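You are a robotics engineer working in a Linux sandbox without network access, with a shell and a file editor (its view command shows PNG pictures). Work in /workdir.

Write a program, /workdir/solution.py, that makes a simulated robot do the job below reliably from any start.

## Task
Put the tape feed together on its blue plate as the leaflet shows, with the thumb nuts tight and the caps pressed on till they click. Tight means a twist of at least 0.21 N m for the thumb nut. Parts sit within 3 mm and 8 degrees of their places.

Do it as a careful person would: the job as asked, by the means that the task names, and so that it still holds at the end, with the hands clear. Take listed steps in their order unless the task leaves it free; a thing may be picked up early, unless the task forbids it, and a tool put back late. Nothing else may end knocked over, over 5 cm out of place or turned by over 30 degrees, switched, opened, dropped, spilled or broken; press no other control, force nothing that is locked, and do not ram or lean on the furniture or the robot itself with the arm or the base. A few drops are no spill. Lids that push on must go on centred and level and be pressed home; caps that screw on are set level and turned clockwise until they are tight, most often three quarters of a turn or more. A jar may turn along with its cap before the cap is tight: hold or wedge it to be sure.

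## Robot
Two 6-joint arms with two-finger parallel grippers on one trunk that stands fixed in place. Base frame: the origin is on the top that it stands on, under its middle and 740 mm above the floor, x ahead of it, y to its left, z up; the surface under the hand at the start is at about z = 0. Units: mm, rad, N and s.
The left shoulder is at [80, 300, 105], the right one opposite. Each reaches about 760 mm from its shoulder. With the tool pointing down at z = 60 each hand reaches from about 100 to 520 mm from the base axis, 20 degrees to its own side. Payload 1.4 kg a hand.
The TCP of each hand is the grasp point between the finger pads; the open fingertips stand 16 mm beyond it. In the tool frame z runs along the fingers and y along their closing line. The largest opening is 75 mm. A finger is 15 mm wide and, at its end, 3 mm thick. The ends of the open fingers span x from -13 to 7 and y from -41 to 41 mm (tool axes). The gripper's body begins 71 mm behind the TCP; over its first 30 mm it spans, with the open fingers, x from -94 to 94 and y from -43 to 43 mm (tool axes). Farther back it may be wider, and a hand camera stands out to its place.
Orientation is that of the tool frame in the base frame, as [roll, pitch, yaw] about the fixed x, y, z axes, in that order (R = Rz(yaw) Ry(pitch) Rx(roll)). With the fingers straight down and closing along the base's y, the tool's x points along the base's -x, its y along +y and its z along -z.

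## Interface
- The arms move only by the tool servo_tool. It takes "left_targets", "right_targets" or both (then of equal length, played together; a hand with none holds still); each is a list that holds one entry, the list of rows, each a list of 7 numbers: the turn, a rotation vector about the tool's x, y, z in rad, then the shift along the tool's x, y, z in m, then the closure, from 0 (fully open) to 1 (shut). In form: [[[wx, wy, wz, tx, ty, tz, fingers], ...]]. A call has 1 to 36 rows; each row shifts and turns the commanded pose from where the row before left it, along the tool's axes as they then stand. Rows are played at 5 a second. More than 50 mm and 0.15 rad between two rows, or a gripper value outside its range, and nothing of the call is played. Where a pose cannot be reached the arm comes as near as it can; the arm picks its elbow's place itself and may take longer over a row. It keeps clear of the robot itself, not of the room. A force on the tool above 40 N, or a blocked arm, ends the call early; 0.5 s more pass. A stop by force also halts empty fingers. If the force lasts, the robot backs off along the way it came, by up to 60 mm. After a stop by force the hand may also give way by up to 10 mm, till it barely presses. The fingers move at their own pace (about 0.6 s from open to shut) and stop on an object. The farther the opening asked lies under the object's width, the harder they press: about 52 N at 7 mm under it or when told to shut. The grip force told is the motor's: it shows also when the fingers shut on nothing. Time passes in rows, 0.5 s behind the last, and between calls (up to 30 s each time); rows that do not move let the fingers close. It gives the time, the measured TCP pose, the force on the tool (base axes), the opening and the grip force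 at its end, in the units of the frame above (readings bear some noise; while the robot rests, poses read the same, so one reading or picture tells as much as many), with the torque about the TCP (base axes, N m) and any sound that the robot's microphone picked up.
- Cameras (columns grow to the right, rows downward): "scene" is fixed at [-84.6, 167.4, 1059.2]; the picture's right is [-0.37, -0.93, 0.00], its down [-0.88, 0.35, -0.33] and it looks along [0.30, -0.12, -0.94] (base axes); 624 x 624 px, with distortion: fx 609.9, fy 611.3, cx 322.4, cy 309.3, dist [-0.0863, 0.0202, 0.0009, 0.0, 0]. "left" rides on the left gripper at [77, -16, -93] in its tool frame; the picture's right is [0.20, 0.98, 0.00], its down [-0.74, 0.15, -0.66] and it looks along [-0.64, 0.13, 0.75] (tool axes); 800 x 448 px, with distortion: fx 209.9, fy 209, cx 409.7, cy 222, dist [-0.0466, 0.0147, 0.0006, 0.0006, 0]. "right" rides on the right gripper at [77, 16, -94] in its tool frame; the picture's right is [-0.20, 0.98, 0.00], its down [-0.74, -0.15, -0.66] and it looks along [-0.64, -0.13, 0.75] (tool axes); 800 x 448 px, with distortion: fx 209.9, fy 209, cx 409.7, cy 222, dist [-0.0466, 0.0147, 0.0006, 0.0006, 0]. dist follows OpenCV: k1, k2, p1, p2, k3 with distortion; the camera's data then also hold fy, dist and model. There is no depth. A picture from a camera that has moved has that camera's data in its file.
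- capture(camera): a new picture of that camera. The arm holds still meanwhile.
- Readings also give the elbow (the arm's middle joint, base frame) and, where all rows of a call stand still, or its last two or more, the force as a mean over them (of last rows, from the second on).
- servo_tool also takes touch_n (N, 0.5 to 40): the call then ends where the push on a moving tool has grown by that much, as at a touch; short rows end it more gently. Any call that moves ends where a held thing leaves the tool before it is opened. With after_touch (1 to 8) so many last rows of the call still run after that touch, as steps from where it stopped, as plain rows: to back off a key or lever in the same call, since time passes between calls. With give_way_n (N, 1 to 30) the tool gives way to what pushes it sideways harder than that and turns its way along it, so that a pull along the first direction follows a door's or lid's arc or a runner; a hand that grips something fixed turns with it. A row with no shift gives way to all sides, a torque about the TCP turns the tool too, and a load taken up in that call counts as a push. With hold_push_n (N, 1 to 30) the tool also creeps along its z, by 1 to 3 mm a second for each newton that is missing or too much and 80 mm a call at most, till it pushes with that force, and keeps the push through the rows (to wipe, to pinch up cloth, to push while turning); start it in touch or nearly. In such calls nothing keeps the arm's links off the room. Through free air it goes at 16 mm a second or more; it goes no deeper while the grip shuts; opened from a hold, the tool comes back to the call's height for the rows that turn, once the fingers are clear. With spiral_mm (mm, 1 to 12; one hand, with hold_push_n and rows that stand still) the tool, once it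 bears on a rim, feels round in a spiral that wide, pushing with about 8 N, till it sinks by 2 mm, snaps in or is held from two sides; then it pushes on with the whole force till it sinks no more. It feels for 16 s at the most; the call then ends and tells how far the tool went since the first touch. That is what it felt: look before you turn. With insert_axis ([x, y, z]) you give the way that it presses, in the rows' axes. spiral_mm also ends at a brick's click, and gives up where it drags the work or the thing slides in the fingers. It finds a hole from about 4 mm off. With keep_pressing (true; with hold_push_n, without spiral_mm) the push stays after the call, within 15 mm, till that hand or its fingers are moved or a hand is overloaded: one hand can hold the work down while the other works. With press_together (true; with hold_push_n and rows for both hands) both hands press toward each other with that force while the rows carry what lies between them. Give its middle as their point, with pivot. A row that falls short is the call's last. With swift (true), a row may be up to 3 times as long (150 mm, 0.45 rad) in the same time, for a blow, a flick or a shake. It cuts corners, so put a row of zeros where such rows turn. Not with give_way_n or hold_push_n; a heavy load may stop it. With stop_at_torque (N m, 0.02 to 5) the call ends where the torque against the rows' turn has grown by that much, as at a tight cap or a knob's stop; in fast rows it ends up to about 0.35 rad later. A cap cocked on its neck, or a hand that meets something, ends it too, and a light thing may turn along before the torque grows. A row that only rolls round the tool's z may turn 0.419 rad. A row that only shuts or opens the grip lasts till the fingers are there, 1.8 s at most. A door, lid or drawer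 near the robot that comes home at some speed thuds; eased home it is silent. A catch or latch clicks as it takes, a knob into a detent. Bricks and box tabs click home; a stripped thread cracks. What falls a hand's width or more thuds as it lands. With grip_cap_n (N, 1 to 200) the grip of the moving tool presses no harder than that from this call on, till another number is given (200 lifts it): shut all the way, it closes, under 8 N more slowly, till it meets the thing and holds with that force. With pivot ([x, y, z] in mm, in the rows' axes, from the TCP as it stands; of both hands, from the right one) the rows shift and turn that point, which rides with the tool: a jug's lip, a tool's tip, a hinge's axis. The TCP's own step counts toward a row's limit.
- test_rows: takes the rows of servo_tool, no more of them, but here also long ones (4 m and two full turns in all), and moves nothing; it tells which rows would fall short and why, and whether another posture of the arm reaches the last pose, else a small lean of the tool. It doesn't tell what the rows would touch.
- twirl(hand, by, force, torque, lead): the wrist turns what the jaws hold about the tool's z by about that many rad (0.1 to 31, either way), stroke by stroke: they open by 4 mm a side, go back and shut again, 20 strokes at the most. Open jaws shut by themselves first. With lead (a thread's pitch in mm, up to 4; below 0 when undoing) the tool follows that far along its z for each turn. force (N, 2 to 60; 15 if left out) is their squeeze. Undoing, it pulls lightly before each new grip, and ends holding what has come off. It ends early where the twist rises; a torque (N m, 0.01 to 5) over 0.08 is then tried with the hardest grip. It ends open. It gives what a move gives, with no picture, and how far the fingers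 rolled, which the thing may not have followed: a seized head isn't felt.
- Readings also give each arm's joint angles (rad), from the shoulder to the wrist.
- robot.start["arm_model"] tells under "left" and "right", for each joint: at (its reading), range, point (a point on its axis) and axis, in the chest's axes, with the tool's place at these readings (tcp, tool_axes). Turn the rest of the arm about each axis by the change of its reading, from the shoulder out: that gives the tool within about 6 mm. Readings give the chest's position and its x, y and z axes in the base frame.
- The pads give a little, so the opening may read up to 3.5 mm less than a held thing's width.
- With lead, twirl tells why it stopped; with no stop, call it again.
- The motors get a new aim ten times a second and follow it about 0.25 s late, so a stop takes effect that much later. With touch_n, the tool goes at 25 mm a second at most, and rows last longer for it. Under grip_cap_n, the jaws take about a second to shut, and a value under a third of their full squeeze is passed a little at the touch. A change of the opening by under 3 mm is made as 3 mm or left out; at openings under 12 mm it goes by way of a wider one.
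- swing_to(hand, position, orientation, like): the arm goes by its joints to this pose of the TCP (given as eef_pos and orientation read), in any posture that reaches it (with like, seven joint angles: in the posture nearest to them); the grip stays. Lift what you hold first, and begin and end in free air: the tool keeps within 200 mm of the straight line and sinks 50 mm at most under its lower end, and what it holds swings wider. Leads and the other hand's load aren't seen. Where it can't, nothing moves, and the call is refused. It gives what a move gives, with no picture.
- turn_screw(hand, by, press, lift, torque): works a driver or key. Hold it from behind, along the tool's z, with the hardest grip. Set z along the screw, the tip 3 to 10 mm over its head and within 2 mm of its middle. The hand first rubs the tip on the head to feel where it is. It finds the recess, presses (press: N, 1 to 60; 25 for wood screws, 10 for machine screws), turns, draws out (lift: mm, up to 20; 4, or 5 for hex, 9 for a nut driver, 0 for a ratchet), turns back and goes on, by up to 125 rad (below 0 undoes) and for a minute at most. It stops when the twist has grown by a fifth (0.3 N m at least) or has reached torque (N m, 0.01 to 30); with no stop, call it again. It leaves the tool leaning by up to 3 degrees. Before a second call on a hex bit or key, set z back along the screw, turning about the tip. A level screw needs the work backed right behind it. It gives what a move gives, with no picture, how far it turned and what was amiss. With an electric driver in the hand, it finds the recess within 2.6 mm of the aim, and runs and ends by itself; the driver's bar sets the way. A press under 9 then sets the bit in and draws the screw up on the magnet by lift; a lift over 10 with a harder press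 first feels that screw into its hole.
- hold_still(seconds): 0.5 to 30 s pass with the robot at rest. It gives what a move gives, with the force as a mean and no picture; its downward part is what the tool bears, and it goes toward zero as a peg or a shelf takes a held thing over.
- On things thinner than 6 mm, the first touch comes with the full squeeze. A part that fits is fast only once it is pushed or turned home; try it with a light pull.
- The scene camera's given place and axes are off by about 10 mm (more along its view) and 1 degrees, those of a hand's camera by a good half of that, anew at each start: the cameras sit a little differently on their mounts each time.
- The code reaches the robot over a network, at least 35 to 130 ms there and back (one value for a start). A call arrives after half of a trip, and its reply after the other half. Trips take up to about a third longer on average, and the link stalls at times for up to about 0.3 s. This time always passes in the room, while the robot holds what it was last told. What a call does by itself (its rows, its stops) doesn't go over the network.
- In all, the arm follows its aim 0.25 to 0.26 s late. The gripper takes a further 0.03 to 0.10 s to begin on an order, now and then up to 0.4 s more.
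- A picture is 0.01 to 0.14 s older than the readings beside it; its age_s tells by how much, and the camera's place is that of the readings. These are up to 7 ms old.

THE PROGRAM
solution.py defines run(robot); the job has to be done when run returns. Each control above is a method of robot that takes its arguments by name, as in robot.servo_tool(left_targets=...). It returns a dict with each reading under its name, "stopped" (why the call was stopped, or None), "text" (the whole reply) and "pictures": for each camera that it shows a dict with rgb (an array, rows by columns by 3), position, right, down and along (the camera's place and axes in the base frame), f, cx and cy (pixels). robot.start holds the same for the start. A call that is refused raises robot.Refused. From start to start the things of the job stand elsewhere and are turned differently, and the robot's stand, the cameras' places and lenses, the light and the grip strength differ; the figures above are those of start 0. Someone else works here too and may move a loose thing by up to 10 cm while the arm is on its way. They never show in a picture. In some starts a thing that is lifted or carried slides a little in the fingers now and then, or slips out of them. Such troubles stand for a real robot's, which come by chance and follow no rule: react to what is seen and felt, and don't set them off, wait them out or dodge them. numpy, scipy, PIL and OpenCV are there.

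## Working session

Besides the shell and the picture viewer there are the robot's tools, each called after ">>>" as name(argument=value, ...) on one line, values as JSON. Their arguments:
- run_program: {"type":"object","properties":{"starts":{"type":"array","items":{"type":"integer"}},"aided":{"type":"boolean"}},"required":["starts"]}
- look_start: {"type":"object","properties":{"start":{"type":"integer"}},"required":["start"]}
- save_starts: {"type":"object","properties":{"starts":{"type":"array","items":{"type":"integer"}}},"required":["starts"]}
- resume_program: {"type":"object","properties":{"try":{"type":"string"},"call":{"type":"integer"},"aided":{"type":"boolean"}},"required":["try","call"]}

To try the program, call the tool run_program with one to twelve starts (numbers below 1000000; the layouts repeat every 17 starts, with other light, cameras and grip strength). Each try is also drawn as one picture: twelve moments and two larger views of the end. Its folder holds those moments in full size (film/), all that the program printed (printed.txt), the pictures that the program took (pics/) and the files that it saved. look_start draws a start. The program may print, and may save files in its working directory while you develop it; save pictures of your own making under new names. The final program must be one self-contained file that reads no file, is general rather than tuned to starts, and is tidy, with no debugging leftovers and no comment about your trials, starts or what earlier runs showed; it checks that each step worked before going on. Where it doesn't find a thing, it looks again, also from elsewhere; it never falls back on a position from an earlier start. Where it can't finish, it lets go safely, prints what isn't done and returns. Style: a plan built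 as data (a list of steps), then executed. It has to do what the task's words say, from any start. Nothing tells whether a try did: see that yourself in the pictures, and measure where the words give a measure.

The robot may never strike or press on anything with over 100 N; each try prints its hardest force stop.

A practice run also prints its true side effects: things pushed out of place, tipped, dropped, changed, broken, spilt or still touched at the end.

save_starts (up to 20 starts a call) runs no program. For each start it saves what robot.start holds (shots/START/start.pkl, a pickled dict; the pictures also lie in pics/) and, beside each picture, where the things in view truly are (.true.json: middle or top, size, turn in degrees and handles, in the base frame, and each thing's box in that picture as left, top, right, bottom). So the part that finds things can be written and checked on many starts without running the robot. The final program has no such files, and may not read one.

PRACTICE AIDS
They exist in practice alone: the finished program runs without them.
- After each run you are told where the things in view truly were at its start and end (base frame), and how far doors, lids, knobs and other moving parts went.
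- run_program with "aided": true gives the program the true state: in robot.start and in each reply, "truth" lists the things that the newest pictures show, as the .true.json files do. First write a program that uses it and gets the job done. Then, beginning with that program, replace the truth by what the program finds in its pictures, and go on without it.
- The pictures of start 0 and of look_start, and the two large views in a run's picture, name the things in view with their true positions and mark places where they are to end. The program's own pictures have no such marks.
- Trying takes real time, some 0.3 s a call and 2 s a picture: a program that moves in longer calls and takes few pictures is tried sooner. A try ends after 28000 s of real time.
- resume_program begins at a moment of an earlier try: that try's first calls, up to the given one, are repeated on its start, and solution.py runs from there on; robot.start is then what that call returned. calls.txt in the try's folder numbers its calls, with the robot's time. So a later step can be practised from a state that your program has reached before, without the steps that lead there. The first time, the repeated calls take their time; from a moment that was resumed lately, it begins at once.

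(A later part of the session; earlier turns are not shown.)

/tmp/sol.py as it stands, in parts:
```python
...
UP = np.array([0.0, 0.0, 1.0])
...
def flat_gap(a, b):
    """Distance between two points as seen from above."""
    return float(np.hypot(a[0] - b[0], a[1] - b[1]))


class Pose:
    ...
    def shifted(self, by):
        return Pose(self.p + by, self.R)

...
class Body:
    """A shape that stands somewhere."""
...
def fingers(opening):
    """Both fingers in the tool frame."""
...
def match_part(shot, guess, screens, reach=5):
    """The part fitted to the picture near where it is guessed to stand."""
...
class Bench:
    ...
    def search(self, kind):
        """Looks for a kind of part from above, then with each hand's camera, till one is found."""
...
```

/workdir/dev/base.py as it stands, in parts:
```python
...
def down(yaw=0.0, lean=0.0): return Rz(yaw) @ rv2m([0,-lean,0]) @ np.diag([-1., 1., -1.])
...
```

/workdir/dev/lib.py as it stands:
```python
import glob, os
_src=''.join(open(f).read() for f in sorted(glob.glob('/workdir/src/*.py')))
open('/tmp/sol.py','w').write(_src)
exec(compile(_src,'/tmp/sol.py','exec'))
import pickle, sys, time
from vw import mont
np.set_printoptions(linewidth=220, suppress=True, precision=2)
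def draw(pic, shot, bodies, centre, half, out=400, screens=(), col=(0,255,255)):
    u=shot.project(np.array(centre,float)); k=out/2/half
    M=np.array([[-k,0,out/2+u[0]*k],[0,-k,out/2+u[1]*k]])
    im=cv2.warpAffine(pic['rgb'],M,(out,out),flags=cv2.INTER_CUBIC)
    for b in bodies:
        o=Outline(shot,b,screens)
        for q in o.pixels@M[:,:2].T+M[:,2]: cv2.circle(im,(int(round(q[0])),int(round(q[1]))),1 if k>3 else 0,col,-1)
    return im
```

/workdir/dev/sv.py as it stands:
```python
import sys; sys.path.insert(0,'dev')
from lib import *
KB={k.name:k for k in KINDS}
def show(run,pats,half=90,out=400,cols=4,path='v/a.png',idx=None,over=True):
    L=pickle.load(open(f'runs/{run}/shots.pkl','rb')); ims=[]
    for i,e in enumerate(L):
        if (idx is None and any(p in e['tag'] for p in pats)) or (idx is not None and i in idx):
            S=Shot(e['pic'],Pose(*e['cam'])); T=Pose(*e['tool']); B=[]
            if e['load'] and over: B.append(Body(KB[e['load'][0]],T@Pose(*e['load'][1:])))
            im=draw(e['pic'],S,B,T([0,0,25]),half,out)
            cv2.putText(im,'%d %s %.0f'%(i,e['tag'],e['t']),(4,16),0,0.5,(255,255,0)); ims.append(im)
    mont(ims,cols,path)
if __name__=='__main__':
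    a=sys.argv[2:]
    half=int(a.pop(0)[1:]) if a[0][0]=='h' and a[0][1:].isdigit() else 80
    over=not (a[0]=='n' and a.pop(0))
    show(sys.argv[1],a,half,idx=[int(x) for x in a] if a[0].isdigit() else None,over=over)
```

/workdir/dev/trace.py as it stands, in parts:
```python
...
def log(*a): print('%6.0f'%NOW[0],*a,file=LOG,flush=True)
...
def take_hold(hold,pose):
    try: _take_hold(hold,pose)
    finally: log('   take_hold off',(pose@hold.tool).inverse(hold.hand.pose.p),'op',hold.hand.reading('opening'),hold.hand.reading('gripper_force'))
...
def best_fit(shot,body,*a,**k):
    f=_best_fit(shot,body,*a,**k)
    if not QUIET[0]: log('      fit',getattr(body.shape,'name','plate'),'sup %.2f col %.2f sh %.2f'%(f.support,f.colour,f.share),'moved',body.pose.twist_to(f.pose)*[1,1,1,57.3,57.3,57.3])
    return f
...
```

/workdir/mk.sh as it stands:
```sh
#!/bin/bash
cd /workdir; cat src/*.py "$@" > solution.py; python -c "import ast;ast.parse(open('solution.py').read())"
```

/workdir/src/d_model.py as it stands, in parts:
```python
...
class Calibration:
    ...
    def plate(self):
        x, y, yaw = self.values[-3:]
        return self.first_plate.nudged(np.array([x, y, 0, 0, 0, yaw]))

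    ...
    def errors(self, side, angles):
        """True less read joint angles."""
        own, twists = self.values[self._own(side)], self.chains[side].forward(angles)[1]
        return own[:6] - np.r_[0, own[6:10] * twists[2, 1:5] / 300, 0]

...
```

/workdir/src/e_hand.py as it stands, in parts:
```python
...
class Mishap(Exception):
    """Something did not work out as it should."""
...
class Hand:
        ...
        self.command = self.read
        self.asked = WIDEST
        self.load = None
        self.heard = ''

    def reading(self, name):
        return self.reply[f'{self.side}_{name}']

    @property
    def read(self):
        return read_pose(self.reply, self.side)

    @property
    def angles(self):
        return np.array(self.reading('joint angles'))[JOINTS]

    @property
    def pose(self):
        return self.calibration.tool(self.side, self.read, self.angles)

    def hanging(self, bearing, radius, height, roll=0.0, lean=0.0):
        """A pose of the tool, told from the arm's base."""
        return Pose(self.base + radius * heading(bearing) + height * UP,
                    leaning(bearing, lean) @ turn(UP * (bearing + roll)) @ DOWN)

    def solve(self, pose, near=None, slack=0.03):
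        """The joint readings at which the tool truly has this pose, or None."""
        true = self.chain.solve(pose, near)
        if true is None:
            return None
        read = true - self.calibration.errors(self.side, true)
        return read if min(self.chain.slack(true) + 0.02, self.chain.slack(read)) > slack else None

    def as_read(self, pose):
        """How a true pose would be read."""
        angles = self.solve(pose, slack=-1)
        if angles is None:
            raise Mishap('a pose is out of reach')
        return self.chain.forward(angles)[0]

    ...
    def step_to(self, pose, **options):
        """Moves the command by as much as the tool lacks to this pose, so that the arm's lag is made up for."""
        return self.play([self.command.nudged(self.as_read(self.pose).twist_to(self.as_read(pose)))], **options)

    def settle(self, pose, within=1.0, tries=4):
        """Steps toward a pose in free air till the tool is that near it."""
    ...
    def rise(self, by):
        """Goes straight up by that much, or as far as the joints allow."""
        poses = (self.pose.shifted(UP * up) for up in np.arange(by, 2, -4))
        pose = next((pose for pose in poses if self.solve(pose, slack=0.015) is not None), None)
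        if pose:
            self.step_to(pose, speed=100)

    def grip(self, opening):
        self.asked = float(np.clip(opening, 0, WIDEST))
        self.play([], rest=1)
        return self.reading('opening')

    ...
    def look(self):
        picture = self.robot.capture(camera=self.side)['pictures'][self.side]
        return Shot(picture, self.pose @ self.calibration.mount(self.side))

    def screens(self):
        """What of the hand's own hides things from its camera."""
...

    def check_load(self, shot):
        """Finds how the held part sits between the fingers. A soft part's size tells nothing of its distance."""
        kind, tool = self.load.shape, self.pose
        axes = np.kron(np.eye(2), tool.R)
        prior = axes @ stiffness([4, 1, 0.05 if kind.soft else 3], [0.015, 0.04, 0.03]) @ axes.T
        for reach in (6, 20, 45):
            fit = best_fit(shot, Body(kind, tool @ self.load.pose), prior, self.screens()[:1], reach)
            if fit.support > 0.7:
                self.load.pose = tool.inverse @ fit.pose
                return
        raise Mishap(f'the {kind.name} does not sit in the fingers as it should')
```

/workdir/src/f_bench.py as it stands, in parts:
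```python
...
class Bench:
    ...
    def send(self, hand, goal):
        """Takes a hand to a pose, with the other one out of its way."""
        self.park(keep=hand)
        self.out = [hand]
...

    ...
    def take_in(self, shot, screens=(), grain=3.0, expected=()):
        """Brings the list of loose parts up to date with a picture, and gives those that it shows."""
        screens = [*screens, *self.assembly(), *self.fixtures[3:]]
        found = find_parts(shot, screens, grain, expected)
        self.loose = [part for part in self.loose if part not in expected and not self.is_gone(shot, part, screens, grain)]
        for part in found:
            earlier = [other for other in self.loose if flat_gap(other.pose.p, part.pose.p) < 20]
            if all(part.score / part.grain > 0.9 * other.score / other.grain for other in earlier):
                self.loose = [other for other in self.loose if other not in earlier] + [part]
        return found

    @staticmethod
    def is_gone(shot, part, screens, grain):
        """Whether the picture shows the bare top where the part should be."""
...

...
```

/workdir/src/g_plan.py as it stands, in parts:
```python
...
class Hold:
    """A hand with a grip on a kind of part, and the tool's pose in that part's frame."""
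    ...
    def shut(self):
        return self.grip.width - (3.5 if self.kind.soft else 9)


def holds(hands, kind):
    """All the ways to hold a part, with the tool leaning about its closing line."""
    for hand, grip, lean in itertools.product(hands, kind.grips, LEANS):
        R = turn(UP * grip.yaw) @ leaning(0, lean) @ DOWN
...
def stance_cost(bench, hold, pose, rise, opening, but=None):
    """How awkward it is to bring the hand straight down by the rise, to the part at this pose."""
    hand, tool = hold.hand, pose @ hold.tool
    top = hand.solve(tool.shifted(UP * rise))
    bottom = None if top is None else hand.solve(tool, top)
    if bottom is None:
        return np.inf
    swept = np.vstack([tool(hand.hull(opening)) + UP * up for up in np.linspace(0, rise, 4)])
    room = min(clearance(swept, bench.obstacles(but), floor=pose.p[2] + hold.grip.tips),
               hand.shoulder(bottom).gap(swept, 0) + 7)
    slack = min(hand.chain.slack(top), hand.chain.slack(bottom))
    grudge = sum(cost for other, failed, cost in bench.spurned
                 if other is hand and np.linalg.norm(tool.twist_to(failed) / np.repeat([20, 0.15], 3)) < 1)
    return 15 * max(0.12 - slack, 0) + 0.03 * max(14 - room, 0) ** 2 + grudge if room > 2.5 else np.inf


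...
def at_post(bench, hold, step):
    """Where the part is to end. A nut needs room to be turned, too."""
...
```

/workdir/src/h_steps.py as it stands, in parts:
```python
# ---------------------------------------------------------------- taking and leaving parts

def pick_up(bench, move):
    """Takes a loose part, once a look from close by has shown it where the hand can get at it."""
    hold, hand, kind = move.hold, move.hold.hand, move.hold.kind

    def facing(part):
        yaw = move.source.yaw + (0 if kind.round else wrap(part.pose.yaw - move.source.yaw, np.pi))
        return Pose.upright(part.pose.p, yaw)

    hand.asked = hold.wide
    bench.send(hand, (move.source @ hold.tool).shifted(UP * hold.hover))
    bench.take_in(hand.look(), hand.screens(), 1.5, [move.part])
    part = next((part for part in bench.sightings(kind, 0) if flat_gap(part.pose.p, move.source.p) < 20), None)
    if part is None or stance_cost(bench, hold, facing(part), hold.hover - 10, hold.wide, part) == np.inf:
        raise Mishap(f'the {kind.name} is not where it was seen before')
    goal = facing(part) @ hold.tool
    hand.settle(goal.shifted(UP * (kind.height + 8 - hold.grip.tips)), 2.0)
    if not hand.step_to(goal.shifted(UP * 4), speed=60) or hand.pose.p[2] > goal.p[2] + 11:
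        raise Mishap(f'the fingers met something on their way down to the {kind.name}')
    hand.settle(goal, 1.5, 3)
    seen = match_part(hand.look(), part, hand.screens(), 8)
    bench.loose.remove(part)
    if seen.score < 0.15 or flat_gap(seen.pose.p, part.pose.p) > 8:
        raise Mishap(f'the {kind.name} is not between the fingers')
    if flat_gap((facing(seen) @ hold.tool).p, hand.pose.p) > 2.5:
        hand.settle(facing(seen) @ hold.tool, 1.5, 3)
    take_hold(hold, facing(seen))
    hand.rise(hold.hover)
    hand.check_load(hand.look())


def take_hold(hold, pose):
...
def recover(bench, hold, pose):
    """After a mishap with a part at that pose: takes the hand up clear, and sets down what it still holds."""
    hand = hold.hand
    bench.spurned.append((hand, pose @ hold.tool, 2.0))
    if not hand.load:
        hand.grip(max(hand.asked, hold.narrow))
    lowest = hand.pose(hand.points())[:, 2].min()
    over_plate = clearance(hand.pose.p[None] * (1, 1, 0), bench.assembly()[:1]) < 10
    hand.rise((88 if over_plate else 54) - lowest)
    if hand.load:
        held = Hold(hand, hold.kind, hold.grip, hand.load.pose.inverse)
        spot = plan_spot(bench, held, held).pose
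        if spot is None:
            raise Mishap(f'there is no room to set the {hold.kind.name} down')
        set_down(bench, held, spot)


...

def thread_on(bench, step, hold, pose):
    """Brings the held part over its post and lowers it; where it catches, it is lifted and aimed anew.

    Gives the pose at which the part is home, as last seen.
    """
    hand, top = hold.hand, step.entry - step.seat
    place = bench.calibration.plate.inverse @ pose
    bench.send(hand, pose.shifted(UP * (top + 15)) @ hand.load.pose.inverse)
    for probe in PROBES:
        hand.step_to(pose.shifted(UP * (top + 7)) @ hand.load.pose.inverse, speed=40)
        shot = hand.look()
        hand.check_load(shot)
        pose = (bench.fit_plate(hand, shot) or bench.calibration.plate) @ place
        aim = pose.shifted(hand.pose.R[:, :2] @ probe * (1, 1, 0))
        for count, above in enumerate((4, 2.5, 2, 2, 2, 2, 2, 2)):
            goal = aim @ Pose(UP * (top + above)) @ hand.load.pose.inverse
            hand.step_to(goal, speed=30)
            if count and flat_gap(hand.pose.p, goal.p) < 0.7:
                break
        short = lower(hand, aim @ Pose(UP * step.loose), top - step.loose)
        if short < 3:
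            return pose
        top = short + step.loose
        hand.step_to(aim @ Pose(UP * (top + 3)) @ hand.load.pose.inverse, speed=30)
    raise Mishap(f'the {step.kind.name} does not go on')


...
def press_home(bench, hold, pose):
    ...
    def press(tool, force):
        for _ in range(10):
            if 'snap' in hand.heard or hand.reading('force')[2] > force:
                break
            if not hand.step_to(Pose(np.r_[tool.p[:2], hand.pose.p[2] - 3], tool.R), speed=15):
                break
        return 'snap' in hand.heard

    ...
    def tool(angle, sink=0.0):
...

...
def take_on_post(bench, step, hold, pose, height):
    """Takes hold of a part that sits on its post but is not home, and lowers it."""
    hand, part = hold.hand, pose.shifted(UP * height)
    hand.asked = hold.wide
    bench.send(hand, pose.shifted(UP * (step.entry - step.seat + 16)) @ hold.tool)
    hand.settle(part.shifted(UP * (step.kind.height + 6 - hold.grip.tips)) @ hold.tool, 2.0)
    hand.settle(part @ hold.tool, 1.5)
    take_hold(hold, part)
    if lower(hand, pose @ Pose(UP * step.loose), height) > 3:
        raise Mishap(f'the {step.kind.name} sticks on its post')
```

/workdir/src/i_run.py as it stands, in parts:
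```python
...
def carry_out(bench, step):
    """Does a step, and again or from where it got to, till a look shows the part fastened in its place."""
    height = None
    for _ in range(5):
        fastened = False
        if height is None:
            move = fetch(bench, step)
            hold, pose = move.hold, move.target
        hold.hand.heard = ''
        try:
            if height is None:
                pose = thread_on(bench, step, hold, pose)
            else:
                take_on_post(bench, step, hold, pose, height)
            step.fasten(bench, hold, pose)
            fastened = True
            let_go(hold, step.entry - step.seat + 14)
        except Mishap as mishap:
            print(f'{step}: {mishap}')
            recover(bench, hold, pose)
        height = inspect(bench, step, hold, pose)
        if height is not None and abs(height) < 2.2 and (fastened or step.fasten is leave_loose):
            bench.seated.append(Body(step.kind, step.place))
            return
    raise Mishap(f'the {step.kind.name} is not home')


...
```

```bash
cd /workdir && python - <<'EOF'
import re
def sub(path,a,b,n=1):
    s=open(path).read(); assert s.count(a)>=1,(path,a); assert n==0 or s.count(a)==n,(path,a,s.count(a)); open(path,'w').write(s.replace(a,b))
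sub('src/e_hand.py','''        read = true - self.calibration.errors(self.side, true)
        return read if min(self.chain.slack(true) + 0.02, self.chain.slack(read)) > slack else None
''','''        read = true - self.calibration.errors(self.side, true)
        return read if self.slack(read) > slack else None

    def slack(self, read):
        """How far the joints are from their ends at these readings, both as read and truly."""
        return min(self.chain.slack(read), self.chain.slack(read + self.calibration.errors(self.side, read)) + 0.02)
''')
sub('src/d_model.py','''        if angles is None:
            return -1.0
        ends''','''        ends''')
sub('src/e_hand.py','''    def hanging(self''','''    @property
    def push(self):
        """The force with which the tool bears down."""
        return self.reading('force')[2]

    def hanging(self''')
sub('src/e_hand.py','''        for reach in (6, 20, 45):
            fit = best_fit(shot, Body(kind, tool @ self.load.pose), prior, self.screens()[:1], reach)
            if fit.support > 0.7:
                self.load.pose = tool.inverse @ fit.pose
                return
        raise Mishap(f'the {kind.name} does not sit in the fingers as it should')
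''','''        fits = []
        for reach in (6, 20, 45):
            fits.append(best_fit(shot, Body(kind, tool @ self.load.pose), prior, self.screens()[:1], reach))
            if fits[-1].support > 0.75:
                break
        fit = max(fits, key=lambda fit: fit.support)
        if fit.support < 0.55:
            raise Mishap(f'the {kind.name} does not sit in the fingers as it should')
        self.load.pose = tool.inverse @ fit.pose
''')
sub('src/g_plan.py','''min(hand.chain.slack(top), hand.chain.slack(bottom))''','''min(hand.slack(top), hand.slack(bottom))''')
sub('src/g_plan.py','''        return self.grip.width - (3.5 if self.kind.soft else 9)
''','''        return self.grip.width - (3.5 if self.kind.soft else 9)

    def as_held(self):
        """The hold as the part has come to sit in the fingers."""
        return Hold(self.hand, self.kind, self.grip, self.hand.load.pose.inverse)
''')
sub('src/f_bench.py','''        self.loose = [part for part in self.loose if part not in expected and not self.is_gone(shot, part, screens, grain)]
        for part in found:
            earlier = [other for other in self.loose if flat_gap(other.pose.p, part.pose.p) < 20]
            if all(part.score / part.grain > 0.9 * other.score / other.grain for other in earlier):
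                self.loose = [other for other in self.loose if other not in earlier] + [part]
        return found
''','''        self.loose = [part for part in self.loose if not self.is_gone(shot, part, screens, grain)]
        for part in found:
            earlier = [other for other in self.loose if flat_gap(other.pose.p, part.pose.p) < 20]
            if all(other in expected or part.score / part.grain > 0.9 * other.score / other.grain for other in earlier):
                part.score = max([part.score] + [(part.score + 2 * other.score) / 3
                                                 for other in earlier if other.shape is part.shape])
                self.loose = [other for other in self.loose if other not in earlier] + [part]
        self.loose = [part for part in self.loose if part not in expected]
        return found
''')
sub('src/h_steps.py','''    if not hand.step_to(goal.shifted(UP * 4), speed=60) or hand.pose.p[2] > goal.p[2] + 11:
        raise Mishap(f'the fingers met something on their way down to the {kind.name}')
    hand.settle(goal, 1.5, 3)
    seen = match_part(hand.look(), part, hand.screens(), 8)
    bench.loose.remove(part)
    if seen.score < 0.15 or flat_gap(seen.pose.p, part.pose.p) > 8:
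        raise Mishap(f'the {kind.name} is not between the fingers')
    if flat_gap((facing(seen) @ hold.tool).p, hand.pose.p) > 2.5:
        hand.settle(facing(seen) @ hold.tool, 1.5, 3)
    take_hold(hold, facing(seen))
    hand.rise(hold.hover)
    hand.check_load(hand.look())

''','''    if not hand.step_to(goal.shifted(UP * 6), speed=60) or hand.push > TOUCH:
        raise Mishap(f'the fingers met something on their way down to the {kind.name}')
    seen = match_part(hand.look(), part, hand.screens(), 8)
    bench.loose.remove(part)
    if seen.score < 0.15 or flat_gap(seen.pose.p, part.pose.p) > 8:
        raise Mishap(f'the {kind.name} is not between the fingers')
    take_hold(hold, reach_round(hold, facing(seen)))
    hand.rise(hold.hover)
    hand.check_load(hand.look())


def reach_round(hold, pose):
    """Takes the open fingers down round a part. Gives its pose, raised if their tips found the ground higher."""
    hand, goal = hold.hand, pose @ hold.tool
    hand.settle(goal.shifted(UP * 6), 1.5)
    for _ in range(3):
        if not hand.step_to(goal, speed=30) or hand.push > TOUCH:
            return pose.shifted(UP * (hand.pose.p[2] - goal.p[2] + hold.grip.tips))
        if hand.pose.p[2] < goal.p[2] + 1.2:
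            break
    return pose

''')
sub('src/h_steps.py','''# ---------------------------------------------------------------- taking and leaving parts

''','''# ---------------------------------------------------------------- taking and leaving parts

TOUCH = 5.0


''')
sub('src/h_steps.py','''        held = Hold(hand, hold.kind, hold.grip, hand.load.pose.inverse)
''','''        held = hold.as_held()
''')
sub('src/h_steps.py','''def thread_on(bench, step, hold, pose):''','''def thread_on(bench, step, hold):''')
sub('src/h_steps.py','''    place = bench.calibration.plate.inverse @ pose
    bench.send(hand, pose.shifted(UP * (top + 15))''','''    pose = at_post(bench, hold.as_held(), step).pose
    if pose is None:
        raise Mishap(f'the {step.kind.name} sits too far askew in the fingers')
    place = bench.calibration.plate.inverse @ pose
    bench.send(hand, pose.shifted(UP * (top + 15))''')
sub('src/h_steps.py',"hand.reading('force')[2] > force","hand.push > force")
sub('src/h_steps.py','''    hand.settle(part @ hold.tool, 1.5)
    take_hold(hold, part)
''','''    take_hold(hold, reach_round(hold, part))
''')
sub('src/i_run.py','thread_on(bench, step, hold, pose)','thread_on(bench, step, hold)')
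sub('src/i_run.py','abs(height) < 2.2','abs(height) < 4.5')
EOF
grep -n "chain.slack" src/*.py; ./mk.sh dev/trace.py
```

```text
src/e_hand.py:69:        return min(self.chain.slack(read), self.chain.slack(read + self.calibration.errors(self.side, read)) + 0.02)
```

>>> run_program(starts=[0,3])

```text
start 0: the program ran to its end; ended at 1093 s after 770 calls; force stops 0; side effects: none; picture: runs/016_start0/film.png
truly, at the start (base frame, mm): brake washer middle [114.0, 108.0, 4.0], turned 109.0 degrees; reel platter middle [285.0, 305.0, 12.0], turned 174.0 degrees; small tape reel middle [453.0, 189.0, 10.0], turned 50.0 degrees; keeper disc middle [464.0, 294.0, 8.0], turned -148.0 degrees; roller bush middle [260.0, -160.0, 5.0], turned 135.0 degrees; roller bush middle [111.0, 37.0, 5.0], turned -130.0 degrees; drive roller middle [477.0, -39.0, 11.0], turned -42.0 degrees; pinch roller middle [417.0, -405.0, 11.0], turned -48.0 degrees; roller bridge middle [239.0, -259.0, 5.0], turned -94.0 degrees; guide roller middle [214.0, 27.0, 12.0], turned 155.0 degrees; guide roller middle [425.0, -146.0, 12.0], turned 112.0 degrees; tape guide middle [495.0, -343.0, 20.0], turned -175.0 degrees; thumb nut middle [340.0, -162.0, 8.0], turned 16.0 degrees; thumb nut middle [479.0, -277.0, 8.0], turned -10.0 degrees; thumb nut middle [191.0, -109.0, 8.0], turned 74.0 degrees; post cap middle [215.0, -201.0, 8.0], turned -176.0 degrees
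truly, at the end (base frame, mm): reel platter middle [380.0, 100.0, 31.0], turned 141.0 degrees; small tape reel middle [380.0, 100.0, 32.0], turned 3.0 degrees; keeper disc middle [380.0, 100.0, 51.0], turned -180.0 degrees; drive roller middle [337.0, -46.0, 33.0], turned -2.0 degrees; pinch roller middle [392.0, -46.0, 33.0], turned 7.0 degrees; roller bridge middle [366.0, -47.0, 50.0], turned -90.0 degrees; guide roller middle [410.0, 8.0, 32.0], turned 148.0 degrees; guide roller middle [317.0, 37.0, 32.0], turned 96.0 degrees; tape guide middle [366.0, -96.0, 32.0], turned -90.0 degrees; thumb nut middle [338.0, -46.0, 62.0], turned -22.0 degrees; thumb nut middle [392.0, -46.0, 62.0], turned 2.0 degrees; thumb nut middle [380.0, 100.0, 66.0], turned 90.0 degrees; post cap middle [317.0, 38.0, 53.0], turned -139.0 degrees; post cap middle [410.0, 8.0, 53.0], turned 125.0 degrees; purple sample box middle [235.0, -575.0, 9.0], turned 0.0 degrees; white mailer left inner wall middle [110.0, -601.0, 2.0], turned to 0.0 degrees (shut 90.0, open 0.0)
truly, parts that move: white mailer left inner wall turns from 90 (shut) to 0 (open) degrees: 0 at the start, 0 to 0 on the way, 0 at the end
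The tape feed is put together.

start 3: the program ran to its end; ended at 1275 s after 893 calls; force stops 0; side effects: none; picture: runs/016_start3/film.png
truly, at the start (base frame, mm): brake washer middle [465.0, 323.0, 4.0], turned 92.0 degrees; reel platter middle [340.0, 235.0, 12.0], turned -90.0 degrees; small tape reel middle [486.0, 73.0, 10.0], turned -11.0 degrees; keeper disc middle [203.0, 241.0, 8.0], turned 171.0 degrees; roller bush middle [276.0, -360.0, 5.0], turned 36.0 degrees; roller bush middle [364.0, -182.0, 5.0], turned 89.0 degrees; drive roller middle [198.0, -25.0, 11.0], turned -7.0 degrees; pinch roller middle [455.0, -312.0, 11.0], turned 171.0 degrees; roller bridge middle [448.0, -147.0, 5.0], turned 91.0 degrees; guide roller middle [190.0, 38.0, 12.0], turned -103.0 degrees; guide roller middle [242.0, -252.0, 12.0], turned -162.0 degrees; tape guide middle [203.0, -112.0, 20.0], turned 45.0 degrees; thumb nut middle [459.0, -87.0, 8.0], turned -133.0 degrees; thumb nut middle [494.0, 262.0, 8.0], turned 110.0 degrees; thumb nut middle [469.0, 180.0, 8.0], turned -76.0 degrees; post cap middle [361.0, -249.0, 8.0], turned 53.0 degrees
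truly, at the end (base frame, mm): reel platter middle [380.0, 100.0, 31.0], turned -124.0 degrees; small tape reel middle [380.0, 100.0, 32.0], turned -47.0 degrees; keeper disc middle [380.0, 100.0, 51.0], turned 133.0 degrees; drive roller middle [337.0, -46.0, 33.0], turned -75.0 degrees; pinch roller middle [391.0, -46.0, 33.0], turned -148.0 degrees; roller bridge middle [365.0, -47.0, 50.0], turned 90.0 degrees; guide roller middle [410.0, 8.0, 32.0], turned -131.0 degrees; guide roller middle [317.0, 38.0, 32.0], turned -119.0 degrees; tape guide middle [366.0, -96.0, 32.0], turned 91.0 degrees; thumb nut middle [392.0, -46.0, 62.0], turned -112.0 degrees; thumb nut middle [380.0, 100.0, 66.0], turned -52.0 degrees; thumb nut middle [338.0, -46.0, 62.0], turned -145.0 degrees; post cap middle [410.0, 8.0, 53.0], turned 85.0 degrees; post cap middle [317.0, 38.0, 53.0], turned -47.0 degrees; purple sample box middle [235.0, -575.0, 9.0], turned 0.0 degrees; white mailer left inner wall middle [110.0, -601.0, 2.0], turned to 0.0 degrees (shut 90.0, open 0.0)
truly, parts that move: white mailer left inner wall turns from 90 (shut) to 0 (open) degrees: 0 at the start, 0 to 0 on the way, 0 at the end
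brake washer on the spindle: the brake washer does not sit in the fingers as it should
cap on the near guide post: the cap is not between the fingers
cap on the near guide post: the cap is not where it was seen before
cap on the near guide post: the cap is not where it was seen before
The tape feed is put together.
```

View /workdir/runs/016_start0/film.png

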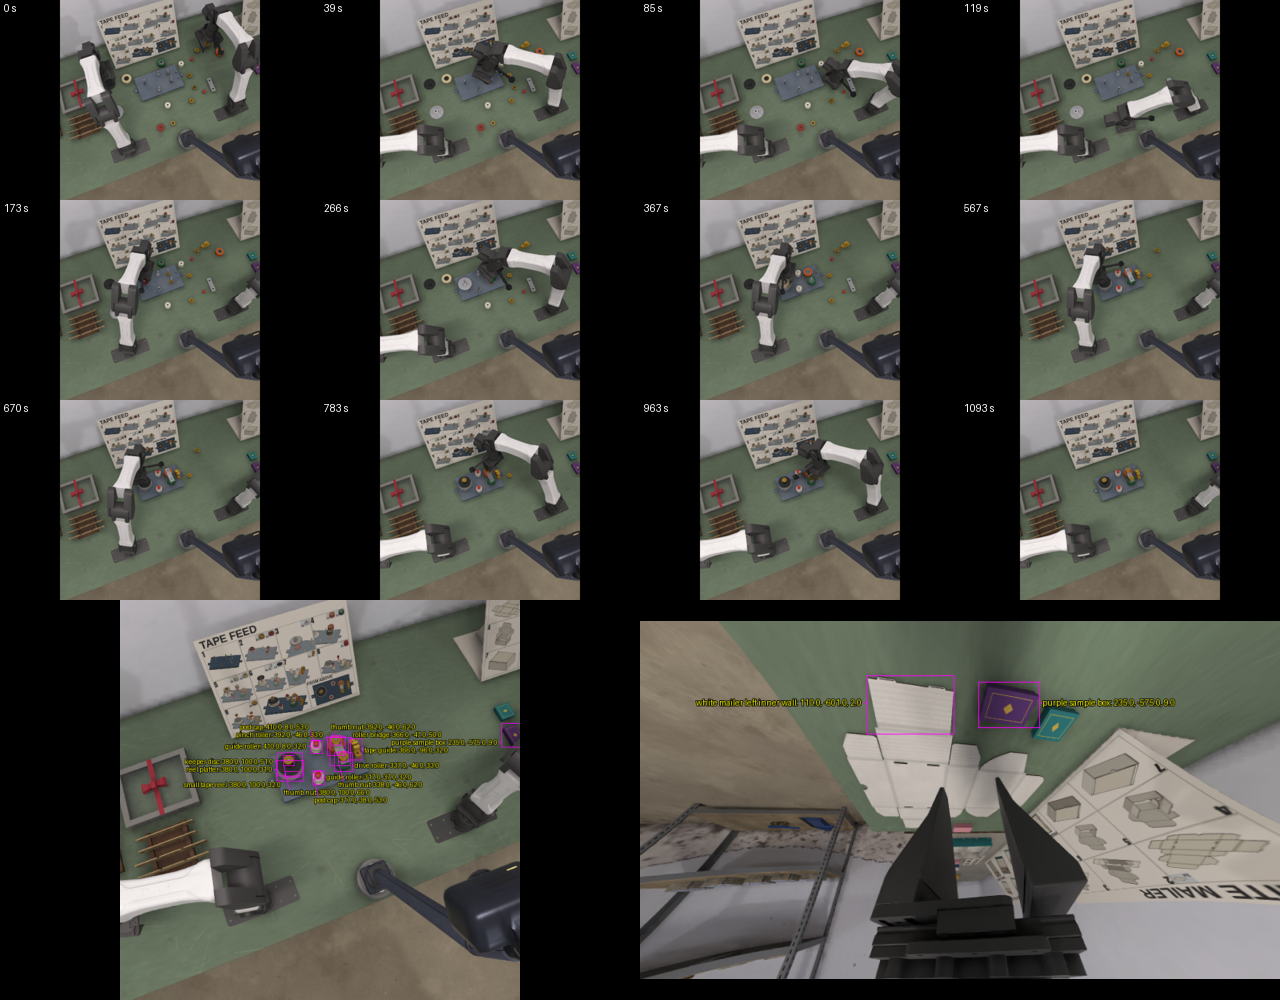

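```bash
cd /workdir
cp -r src old/src_run016; awk '/STEP 12/,/STEP 13/' runs/016_start0/log.txt | cut -c1-175 | tail -22; awk '/STEP 14/,/STEP 15/' runs/016_start0/log.txt | cut -c1-175 | awk '/lower ->/{f=1} f' | (head -22; echo ...; tail -22)
```

```text
   467     shot 77 12:pick_up
   467    take_in cap 448,-226 0.99 | thumb nut 491,-279 0.92
   470     shot 78 12:pick_up
   470       fit cap sup 0.98 col 1.00 sh 1.00 moved [-0.1  2.3 -0.4 -0.  -0.   2.3]
   475    take_hold off [ 3.8 -0.2 -1.5] op 17.0 41.8
   476     shot 79 12:pick_up
   476       fit cap sup 0.89 col 0.97 sh 0.69 moved [ 1.5  0.4 -0.3  0.3 -0.4 -0.1]
   476    pick_up -> None
   479     shot 80 12:thread_on
   479       fit cap sup 0.94 col 1.00 sh 0.63 moved [ 0.2  0.1 -0.1  0.7 -0.6 -0.1]
   479       fit plate sup 0.76 col 0.84 sh 0.40 moved [ 0.1 -1.3 -0.3 -0.1  0.1 -0.4]
   482       . 2 p [ 38.6 -18.7  71.1] yaw 0.69 lag [-2.3  0.7  3.7] F [-0.4, 0.5, 0.5] T [-0.04, 0.08, 0.0] op 17.0 42.1
   483     >> None ['heard: snap']
   483       . 2 p [ 37.7 -18.2  66.2] yaw 0.69 lag [-3.4  1.2  4.2] F [1.7, 2.0, 9.5] T [0.07, -0.05, 0.06] op 17.0 42.3
   483    lower -> -1.50
   483    thread_on -> [424.2   6.6  44.7] yaw 0.69
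   483    press_home -> None
   485     shot 81 12:height_on_post
   485       fit plate sup 0.79 col 0.84 sh 0.40 moved [ 0.2 -0.4 -0.3 -0.1 -0.  -0.3]
   485       fit cap sup 0.95 col 1.00 sh 1.00 moved [-0.6  1.   2.  -0.  -0.1  0. ]
   485    height_on_post -> 2.03
   485 STEP 13 cap on the near guide post
   543    lower -> 0.80
   543    thread_on -> [393.1  99.5  58.2] yaw -0.54
   547       . 16 p [14.7 80.7 84.8] yaw -2.51 lag [-1.   0.2 -0.4] F [2.2, -2.0, 0.8] T [-0.05, -0.27, 0.05] op 26.6 51.0
   548       . 1 p [14.3 80.3 84.6] yaw -2.54 lag [-1.4 -0.2 -0.6] F [3.9, -2.2, 0.2] T [0.03, 0.04, 0.04] op 45.6 0.0
   552       . 16 p [14.4 76.8 85.3] yaw 1.40 lag [ 0.  -1.4 -1.6] F [3.3, -2.1, 0.4] T [-0.03, -0.01, 0.01] op 45.6 0.0
   553       . 1 p [15.7 78.5 87.9] yaw 1.49 lag [ 1.4 -1.1 -0.6] F [-1.2, 0.7, -0.9] T [-0.01, -0.01, -0.01] op 45.6 0.0
   554       . 1 p [13.1 79.2 86.7] yaw 1.48 lag [ 0.2 -0.1 -0.7] F [2.3, -1.1, 0.8] T [0.01, 0.01, 0.03] op 45.6 0.0
   554       . 1 p [12.1 79.2 86.7] yaw 1.45 lag [-2.1  0.8 -0.9] F [-2.0, 0.7, -1.2] T [-0.01, 0.04, 0.05] op 45.6 0.1
   555       . 1 p [14.6 78.9 86.7] yaw 1.45 lag [ 0.4  0.5 -1.1] F [4.3, -3.2, 1.4] T [0.16, 0.3, 0.02] op 26.8 42.8
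   555    take_hold off [-2.8 -0.6 -7.4] op 26.8 42.8
   562       . 31 p [15.5 80.8 85.9] yaw -2.51 lag [-0.2  0.3  0.9] F [2.7, -1.2, 4.6] T [-0.08, 0.17, 0.05] op 26.8 42.0
   563       . 1 p [15.4 79.9 85.4] yaw -2.54 lag [-0.3 -0.5  0.4] F [0.2, -0.4, -0.3] T [-0.02, -0.01, 0.03] op 45.6 0.2
   567       . 16 p [15.  77.4 84.8] yaw 1.40 lag [ 0.6 -0.9 -1.4] F [3.8, -2.2, 0.6] T [-0.03, -0.03, 0.02] op 45.6 0.1
   568       . 1 p [15.8 78.5 85.5] yaw 1.49 lag [ 2.  -0.7 -2. ] F [3.4, -1.2, 0.5] T [-0.02, -0.03, -0.02] op 45.6 0.0
   568       . 1 p [14.5 79.2 86.4] yaw 1.49 lag [ 2.2  0.3 -1.8] F [-0.3, 0.1, -1.5] T [-0.05, -0.01, 0.03] op 45.6 0.0
   569       . 1 p [12.8 77.9 86.8] yaw 1.45 lag [ 0.7 -0.1 -1. ] F [-0.5, 0.2, -2.1] T [0.03, 0.0, 0.03] op 45.6 0.0
   570       . 1 p [13.7 77.6 86.9] yaw 1.44 lag [ 1.6 -0.4 -0.9] F [1.7, -0.5, 0.6] T [0.0, 0.07, 0.02] op 26.4 52.0
   570    take_hold off [-2.7 -2.2 -7.7] op 26.4 52.0
   577       . 31 p [15.9 80.8 86.1] yaw -2.51 lag [0.2 0.3 1.9] F [2.1, -1.5, 4.2] T [-0.06, 0.04, 0.04] op 26.4 51.3
   578       . 1 p [15.5 80.7 85. ] yaw -2.54 lag [-0.2  0.3  0.8] F [1.3, -0.8, 0.9] T [0.04, 0.02, 0.04] op 45.2 0.0
   582       . 16 p [13.9 76.6 84.7] yaw 1.40 lag [-0.5 -1.6 -0.6] F [3.1, -1.2, 0.5] T [-0.02, 0.0, -0.01] op 45.2 0.0
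   583       . 1 p [14.7 78.4 84.8] yaw 1.49 lag [-0.1 -1.5 -1.2] F [-2.0, 1.2, -0.7] T [-0.04, -0.02, -0.01] op 45.2 0.1
...
   697       . 3 p [14.5 79.  80.3] yaw 1.12 lag [-0.7 -1.8  0.1] F [-5.2, 1.5, 0.1] T [-0.02, -0.13, 0.36] op 26.8 44.7
   698       . 3 p [14.4 79.3 80.2] yaw 1.09 lag [-1.  -1.9 -0.1] F [-4.9, 0.9, -0.7] T [-0.16, -0.06, 0.37] op 26.8 45.0
   700       . 3 p [14.7 79.9 79.9] yaw 1.06 lag [-0.9 -1.7 -0.3] F [-3.9, 1.2, -0.4] T [0.06, 0.03, 0.38] op 26.8 44.7
   701       . 3 p [14.9 80.2 80.1] yaw 1.03 lag [-1.1 -1.7 -0.2] F [-4.5, 0.6, 0.5] T [-0.03, 0.03, 0.39] op 26.8 44.8
   701    tighten -> False
   702       . 1 p [14.  81.7 80.2] yaw 0.99 lag [-2.  -0.2 -0.1] F [2.3, -1.8, 1.6] T [-0.03, 0.02, 0.01] op 45.8 0.1
   703       . 2 p [16.1 78.8 79.5] yaw 1.45 lag [ 1.7  0.6 -0.4] F [3.6, -1.8, 0.7] T [0.04, -0.05, 0.03] op 45.8 0.0
   704       . 1 p [14.2 79.4 78.8] yaw 1.48 lag [-0.2  1.3 -1. ] F [-4.6, 3.3, -1.0] T [-0.19, -0.24, -0.03] op 26.8 51.8
   704    take_hold off [-1.2 -0.3  0.4] op 26.8 51.8
   705     >> stopped in row 4 (left hand): the torque grew by the amount asked; the commanded pose is now the measured one ['stopped in row 4 (left hand): the torque grew by 
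   705       . 31 p [14.5 80.1 78.8] yaw 1.27 lag [0. 0. 0.] F [2.5, -0.8, 2.8] T [-0.07, -0.12, -0.23] op 26.2 49.0
   707       . 3 p [15.  80.6 78.7] yaw 1.30 lag [ 0.3  0.1 -0.1] F [-4.9, 2.8, 0.1] T [-0.11, -0.17, 0.03] op 26.2 48.4
   708       . 3 p [14.9 80.7 79. ] yaw 1.30 lag [-0.  -0.1  0.1] F [-4.7, 1.8, -0.2] T [-0.12, -0.09, 0.17] op 26.2 48.4
   709       . 3 p [14.9 80.5 78.9] yaw 1.29 lag [-0.3 -0.6  0.1] F [-4.9, 2.6, -0.9] T [-0.12, -0.25, 0.39] op 26.2 48.4
   710       . 3 p [15.  80.6 78.9] yaw 1.27 lag [-0.4 -1.   0. ] F [-5.3, 2.8, -0.4] T [-0.11, -0.19, 0.51] op 26.2 48.3
   710    tighten -> True
   710    screw_down -> None
   716     shot 91 14:height_on_post
   716       fit plate sup 0.84 col 0.90 sh 0.44 moved [-1.4 -1.1 -0.6 -0.1  0.2 -0. ]
   716       fit thumb nut sup 0.88 col 1.00 sh 1.00 moved [ 0.4  0.5  1.7 -0.6 -0.3  0. ]
   716    height_on_post -> 1.70
   716 STEP 15 thumb nut on the far axle
```

```bash
cd /workdir && cat > dev/tq.sh <<'EOF'
#!/bin/bash
# torque summary per nut
python - "$@" <<'PY'
import re,sys
for run in sys.argv[1:]:
    out=[];cur=None;strokes=0
    for l in open(f'runs/{run}/log.txt'):
        if 'STEP' in l: cur=l.split()[2]; seq=[]; strokes=0; t0=int(l.split()[0])
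        if cur in('14','15','16'):
            if 'take_hold' in l: strokes+=1
            if 'torque grew' in l: seq.append('|')
            m=re.search(r'\. 3 p .*yaw (\S+) .*T \[\S+ \S+ (\S+)\] op (\S+) (\S+)',l)
            if m and seq and float(m[4])>10: seq.append(m[2])
            if 'crack' in l: seq.append('CRACK')
            if 'screw_down' in l and 'shot' not in l: print(run,cur,'strokes',strokes,'t',int(l.split()[0])-t0,' '.join(seq),l.split('screw_down')[1].strip())
PY
EOF
chmod +x dev/tq.sh; dev/tq.sh 016_start0 016_start3; awk '/STEP 13/,/STEP 14/' runs/016_start3/log.txt | grep -v '  \. ' | cut -c1-200 | head -40; awk '/STEP 2 /,/STEP 3/' runs/016_start3/log.txt | grep -v '  \. ' | cut -c1-200 | head -12
```

```text
016_start0 14 strokes 12 t 201 | 0.11 0.22 0.38 0.36 0.28 0.45 0.36 0.37 0.38 0.39 | 0.03 0.17 0.39 0.51 -> None
016_start0 15 strokes 11 t 185 | -0.05 0.02 0.24 0.43 0.47 -> None
016_start0 16 strokes 11 t 178 | -0.2 0.02 0.27 0.44 0.48 -> None
016_start3 14 strokes 13 t 216 | 0.04 0.24 0.3 0.37 0.36 0.32 0.33 0.3 0.23 0.2 | 0.09 0.29 0.46 -> None
016_start3 15 strokes 11 t 186 | -0.07 0.06 0.26 0.41 0.42 0.49 -> None
016_start3 16 strokes 15 t 216 | -0.02 0.22 0.37 0.46 -> None
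   542 STEP 13 cap on the near guide post
   542    allowed_move -> cost 0.7 right lean 0.12 grip(17.7,0) from [  99.  -124.8    0.3] yaw 1.35 score 0.91 to [321.1  27.   45. ] yaw 0.90 final True
   546     shot 89 13:pick_up
   546    take_in cap 98,-124 0.99
   549     shot 90 13:pick_up
   549       fit cap sup 0.10 col 1.00 sh 1.00 moved [0.4 1.1 0.2 0.  0.  7.3]
   549    pick_up !! Mishap('the cap is not between the fingers')
   551    recover -> None
   557    take_in thumb nut 505,250 0.93 | cap 96,-130 0.92 | thumb nut 478,168 0.89 | thumb nut 462,-101 0.86 | bridge 401,529 0.82
   557    search -> None
   557    allowed_move -> cost 1.0 left lean 0.12 grip(17.7,0) from [  96.3 -130.1   -0. ] yaw -1.49 score 0.92 to [321.1  27.   45. ] yaw -0.81 final True
   566     shot 91 13:pick_up
   566    take_in 
   566    pick_up !! Mishap('the cap is not where it was seen before')
   567    recover -> None
   574    take_in thumb nut 505,250 0.96 | thumb nut 477,168 0.93 | cap 96,-130 0.92 | thumb nut 462,-101 0.86 | bridge 401,529 0.73
   574    search -> None
   574    allowed_move -> cost 1.2 left lean 0.12 grip(17.7,0) from [  96.3 -130.5   -0. ] yaw -1.76 score 0.92 to [321.1  27.   45. ] yaw -0.81 final True
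   584     shot 92 13:pick_up
   584    take_in 
   584    pick_up !! Mishap('the cap is not where it was seen before')
   585    recover -> None
   592    take_in thumb nut 505,250 0.93 | thumb nut 477,168 0.93 | cap 96,-130 0.92 | thumb nut 462,-101 0.82 | bridge 401,529 0.73
   592    search -> None
   592    allowed_move -> cost 1.2 right lean 0.12 grip(17.7,0) from [  96.3 -129.9   -0. ] yaw 1.09 score 0.92 to [321.1  27.   45. ] yaw 0.90 final True
   600     shot 93 13:pick_up
   600    take_in cap 99,-124 0.94
   605     shot 94 13:pick_up
   605       fit cap sup 0.47 col 1.00 sh 1.00 moved [-0.9  1.1  0.3  0.   0.   7.2]
   611    take_hold off [2.9 1.7 1.8] op 16.9 38.0
   612     shot 95 13:pick_up
   612       fit cap sup 0.88 col 1.00 sh 0.69 moved [-1.5 -3.1 -0.4  1.2 -0.4 -0.1]
   612    pick_up -> None
   617     shot 96 13:thread_on
   617       fit cap sup 0.92 col 1.00 sh 0.69 moved [-0.   0.1 -0.2 -0.3  0.4 -0. ]
   617       fit plate sup 0.91 col 0.86 sh 0.45 moved [-0.9  0.6  0.7  0.4  0.2  0. ]
   626    lower -> 5.32
   628     shot 97 13:thread_on
   628       fit cap sup 0.83 col 1.00 sh 0.74 moved [-0.6 -0.5  1.   0.2 -0.3  0. ]
   628       fit plate sup 0.89 col 0.84 sh 0.44 moved [ 0.5  0.5  1.9  0.4 -0.2 -0.2]
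   133 STEP 2 brake washer on the spindle
   140    allowed_move -> cost 0.7 left lean 0.12 grip(40,0) from [476.3 312.6  -0. ] yaw 0.03 score 1.00 to [385.   87.7  12. ] yaw -0.58 final True
   144     shot 26 2:pick_up
   144    take_in brake washer 474,312 0.98 | thumb nut 500,252 0.90 | thumb nut 473,174 0.86
   148     shot 27 2:pick_up
   148       fit brake washer sup 0.85 col 1.00 sh 1.00 moved [ -0.1  -2.5  -0.8   0.1  -0.  -13.8]
   153    take_hold off [-0.4 -0.5 -0.5] op 38.0 15.6
   154     shot 28 2:pick_up
   154       fit brake washer sup 0.65 col 1.00 sh 0.84 moved [ 1.2  0.   0.2 -0.2  4.1  0. ]
   154       fit brake washer sup 0.65 col 1.00 sh 0.84 moved [ 1.2  0.   0.2 -0.2  4.1  0. ]
   154       fit brake washer sup 0.65 col 1.00 sh 0.84 moved [ 1.2  0.   0.2 -0.2  4.1  0. ]
   154    pick_up -> None
```

```bash
cd /workdir && awk '/STEP 2 /,/STEP 3/' runs/016_start3/log.txt | grep -v '  \. ' | cut -c1-200 | sed -n 13,24p;  awk '/STEP 13/,/STEP 14/' runs/016_start3/log.txt | cut -c1-200 | tail -22; python dev/sv.py 016_start3 h70 n 27 28 29 30 89 90 91 92 93 94 95 97
```

```text
   157     shot 29 2:thread_on
   157       fit brake washer sup 0.54 col 1.00 sh 0.84 moved [ 0.  -0.1  0.   0.6 -0.  -0.3]
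   157       fit brake washer sup 0.54 col 1.00 sh 0.85 moved [-0.1 -0.2  0.   0.4 -0.  -0.2]
   157       fit brake washer sup 0.52 col 1.00 sh 0.85 moved [-0.1 -0.2  0.   0.5 -0.  -0.2]
   157    thread_on !! Mishap('the brake washer does not sit in the fingers as it should')
   165    lower -> -0.03
   167    set_down -> None
   167    recover -> None
   170     shot 30 2:height_on_post
   170       fit plate sup 0.85 col 0.90 sh 0.90 moved [ 0.7  0.7 -2.5  0.2 -0.1  0.1]
   170       fit brake washer sup 0.12 col 0.00 sh 0.59 moved [-0.1 -0.2 -5.6  0.1 -0.1 -0. ]
   170       fit brake washer sup 0.05 col 0.00 sh 0.89 moved [ 0.   0.1  1.5 -0.   0.  -0. ]
   612    pick_up -> None
   617     shot 96 13:thread_on
   617       fit cap sup 0.92 col 1.00 sh 0.69 moved [-0.   0.1 -0.2 -0.3  0.4 -0. ]
   617       fit plate sup 0.91 col 0.86 sh 0.45 moved [-0.9  0.6  0.7  0.4  0.2  0. ]
   625       . 2 p [-51.1  15.3  72.4] yaw 0.92 lag [-3.9 -2.8  5.2] F [0.4, 0.7, 8.5] T [-0.03, 0.0, 0.01] op 16.8 37.6
   626       . 2 p [-51.   15.8  70.9] yaw 0.92 lag [-5.6 -5.   9.7] F [-2.8, -3.3, 15.3] T [0.06, -0.09, 0.01] op 16.8 37.7
   626    lower -> 5.32
   628     shot 97 13:thread_on
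   628       fit cap sup 0.83 col 1.00 sh 0.74 moved [-0.6 -0.5  1.   0.2 -0.3  0. ]
   628       fit plate sup 0.89 col 0.84 sh 0.44 moved [ 0.5  0.5  1.9  0.4 -0.2 -0.2]
   634       . 2 p [-47.9  17.1  65.9] yaw 0.91 lag [-0.7 -0.4  0.5] F [3.7, 3.7, 3.8] T [-0.06, -0.05, 0.01] op 16.8 37.5
   634    lower -> 0.46
   634    thread_on -> [321.7  27.2  46.7] yaw 0.89
   635       . 2 p [-48.6  17.8  64.9] yaw 0.92 lag [-1.8 -1.2  2.6] F [1.6, 2.7, 5.9] T [-0.07, -0.02, 0.03] op 16.8 37.7
   636     >> None ['heard: snap']
   636       . 2 p [-48.2  17.6  63.7] yaw 0.91 lag [-2.7 -2.1  4.3] F [2.2, 2.2, 9.3] T [0.0, -0.09, 0.0] op 16.8 37.4
   636    press_home -> None
   638     shot 98 13:height_on_post
   638       fit plate sup 0.90 col 0.84 sh 0.41 moved [ 1.1  0.1  0.4  0.3 -0.1 -0.2]
   638       fit cap sup 0.99 col 1.00 sh 1.00 moved [-0.5  0.  -0.8 -0.   0.   0. ]
   638    height_on_post -> -0.76
   638 STEP 14 thumb nut on the spindle
```

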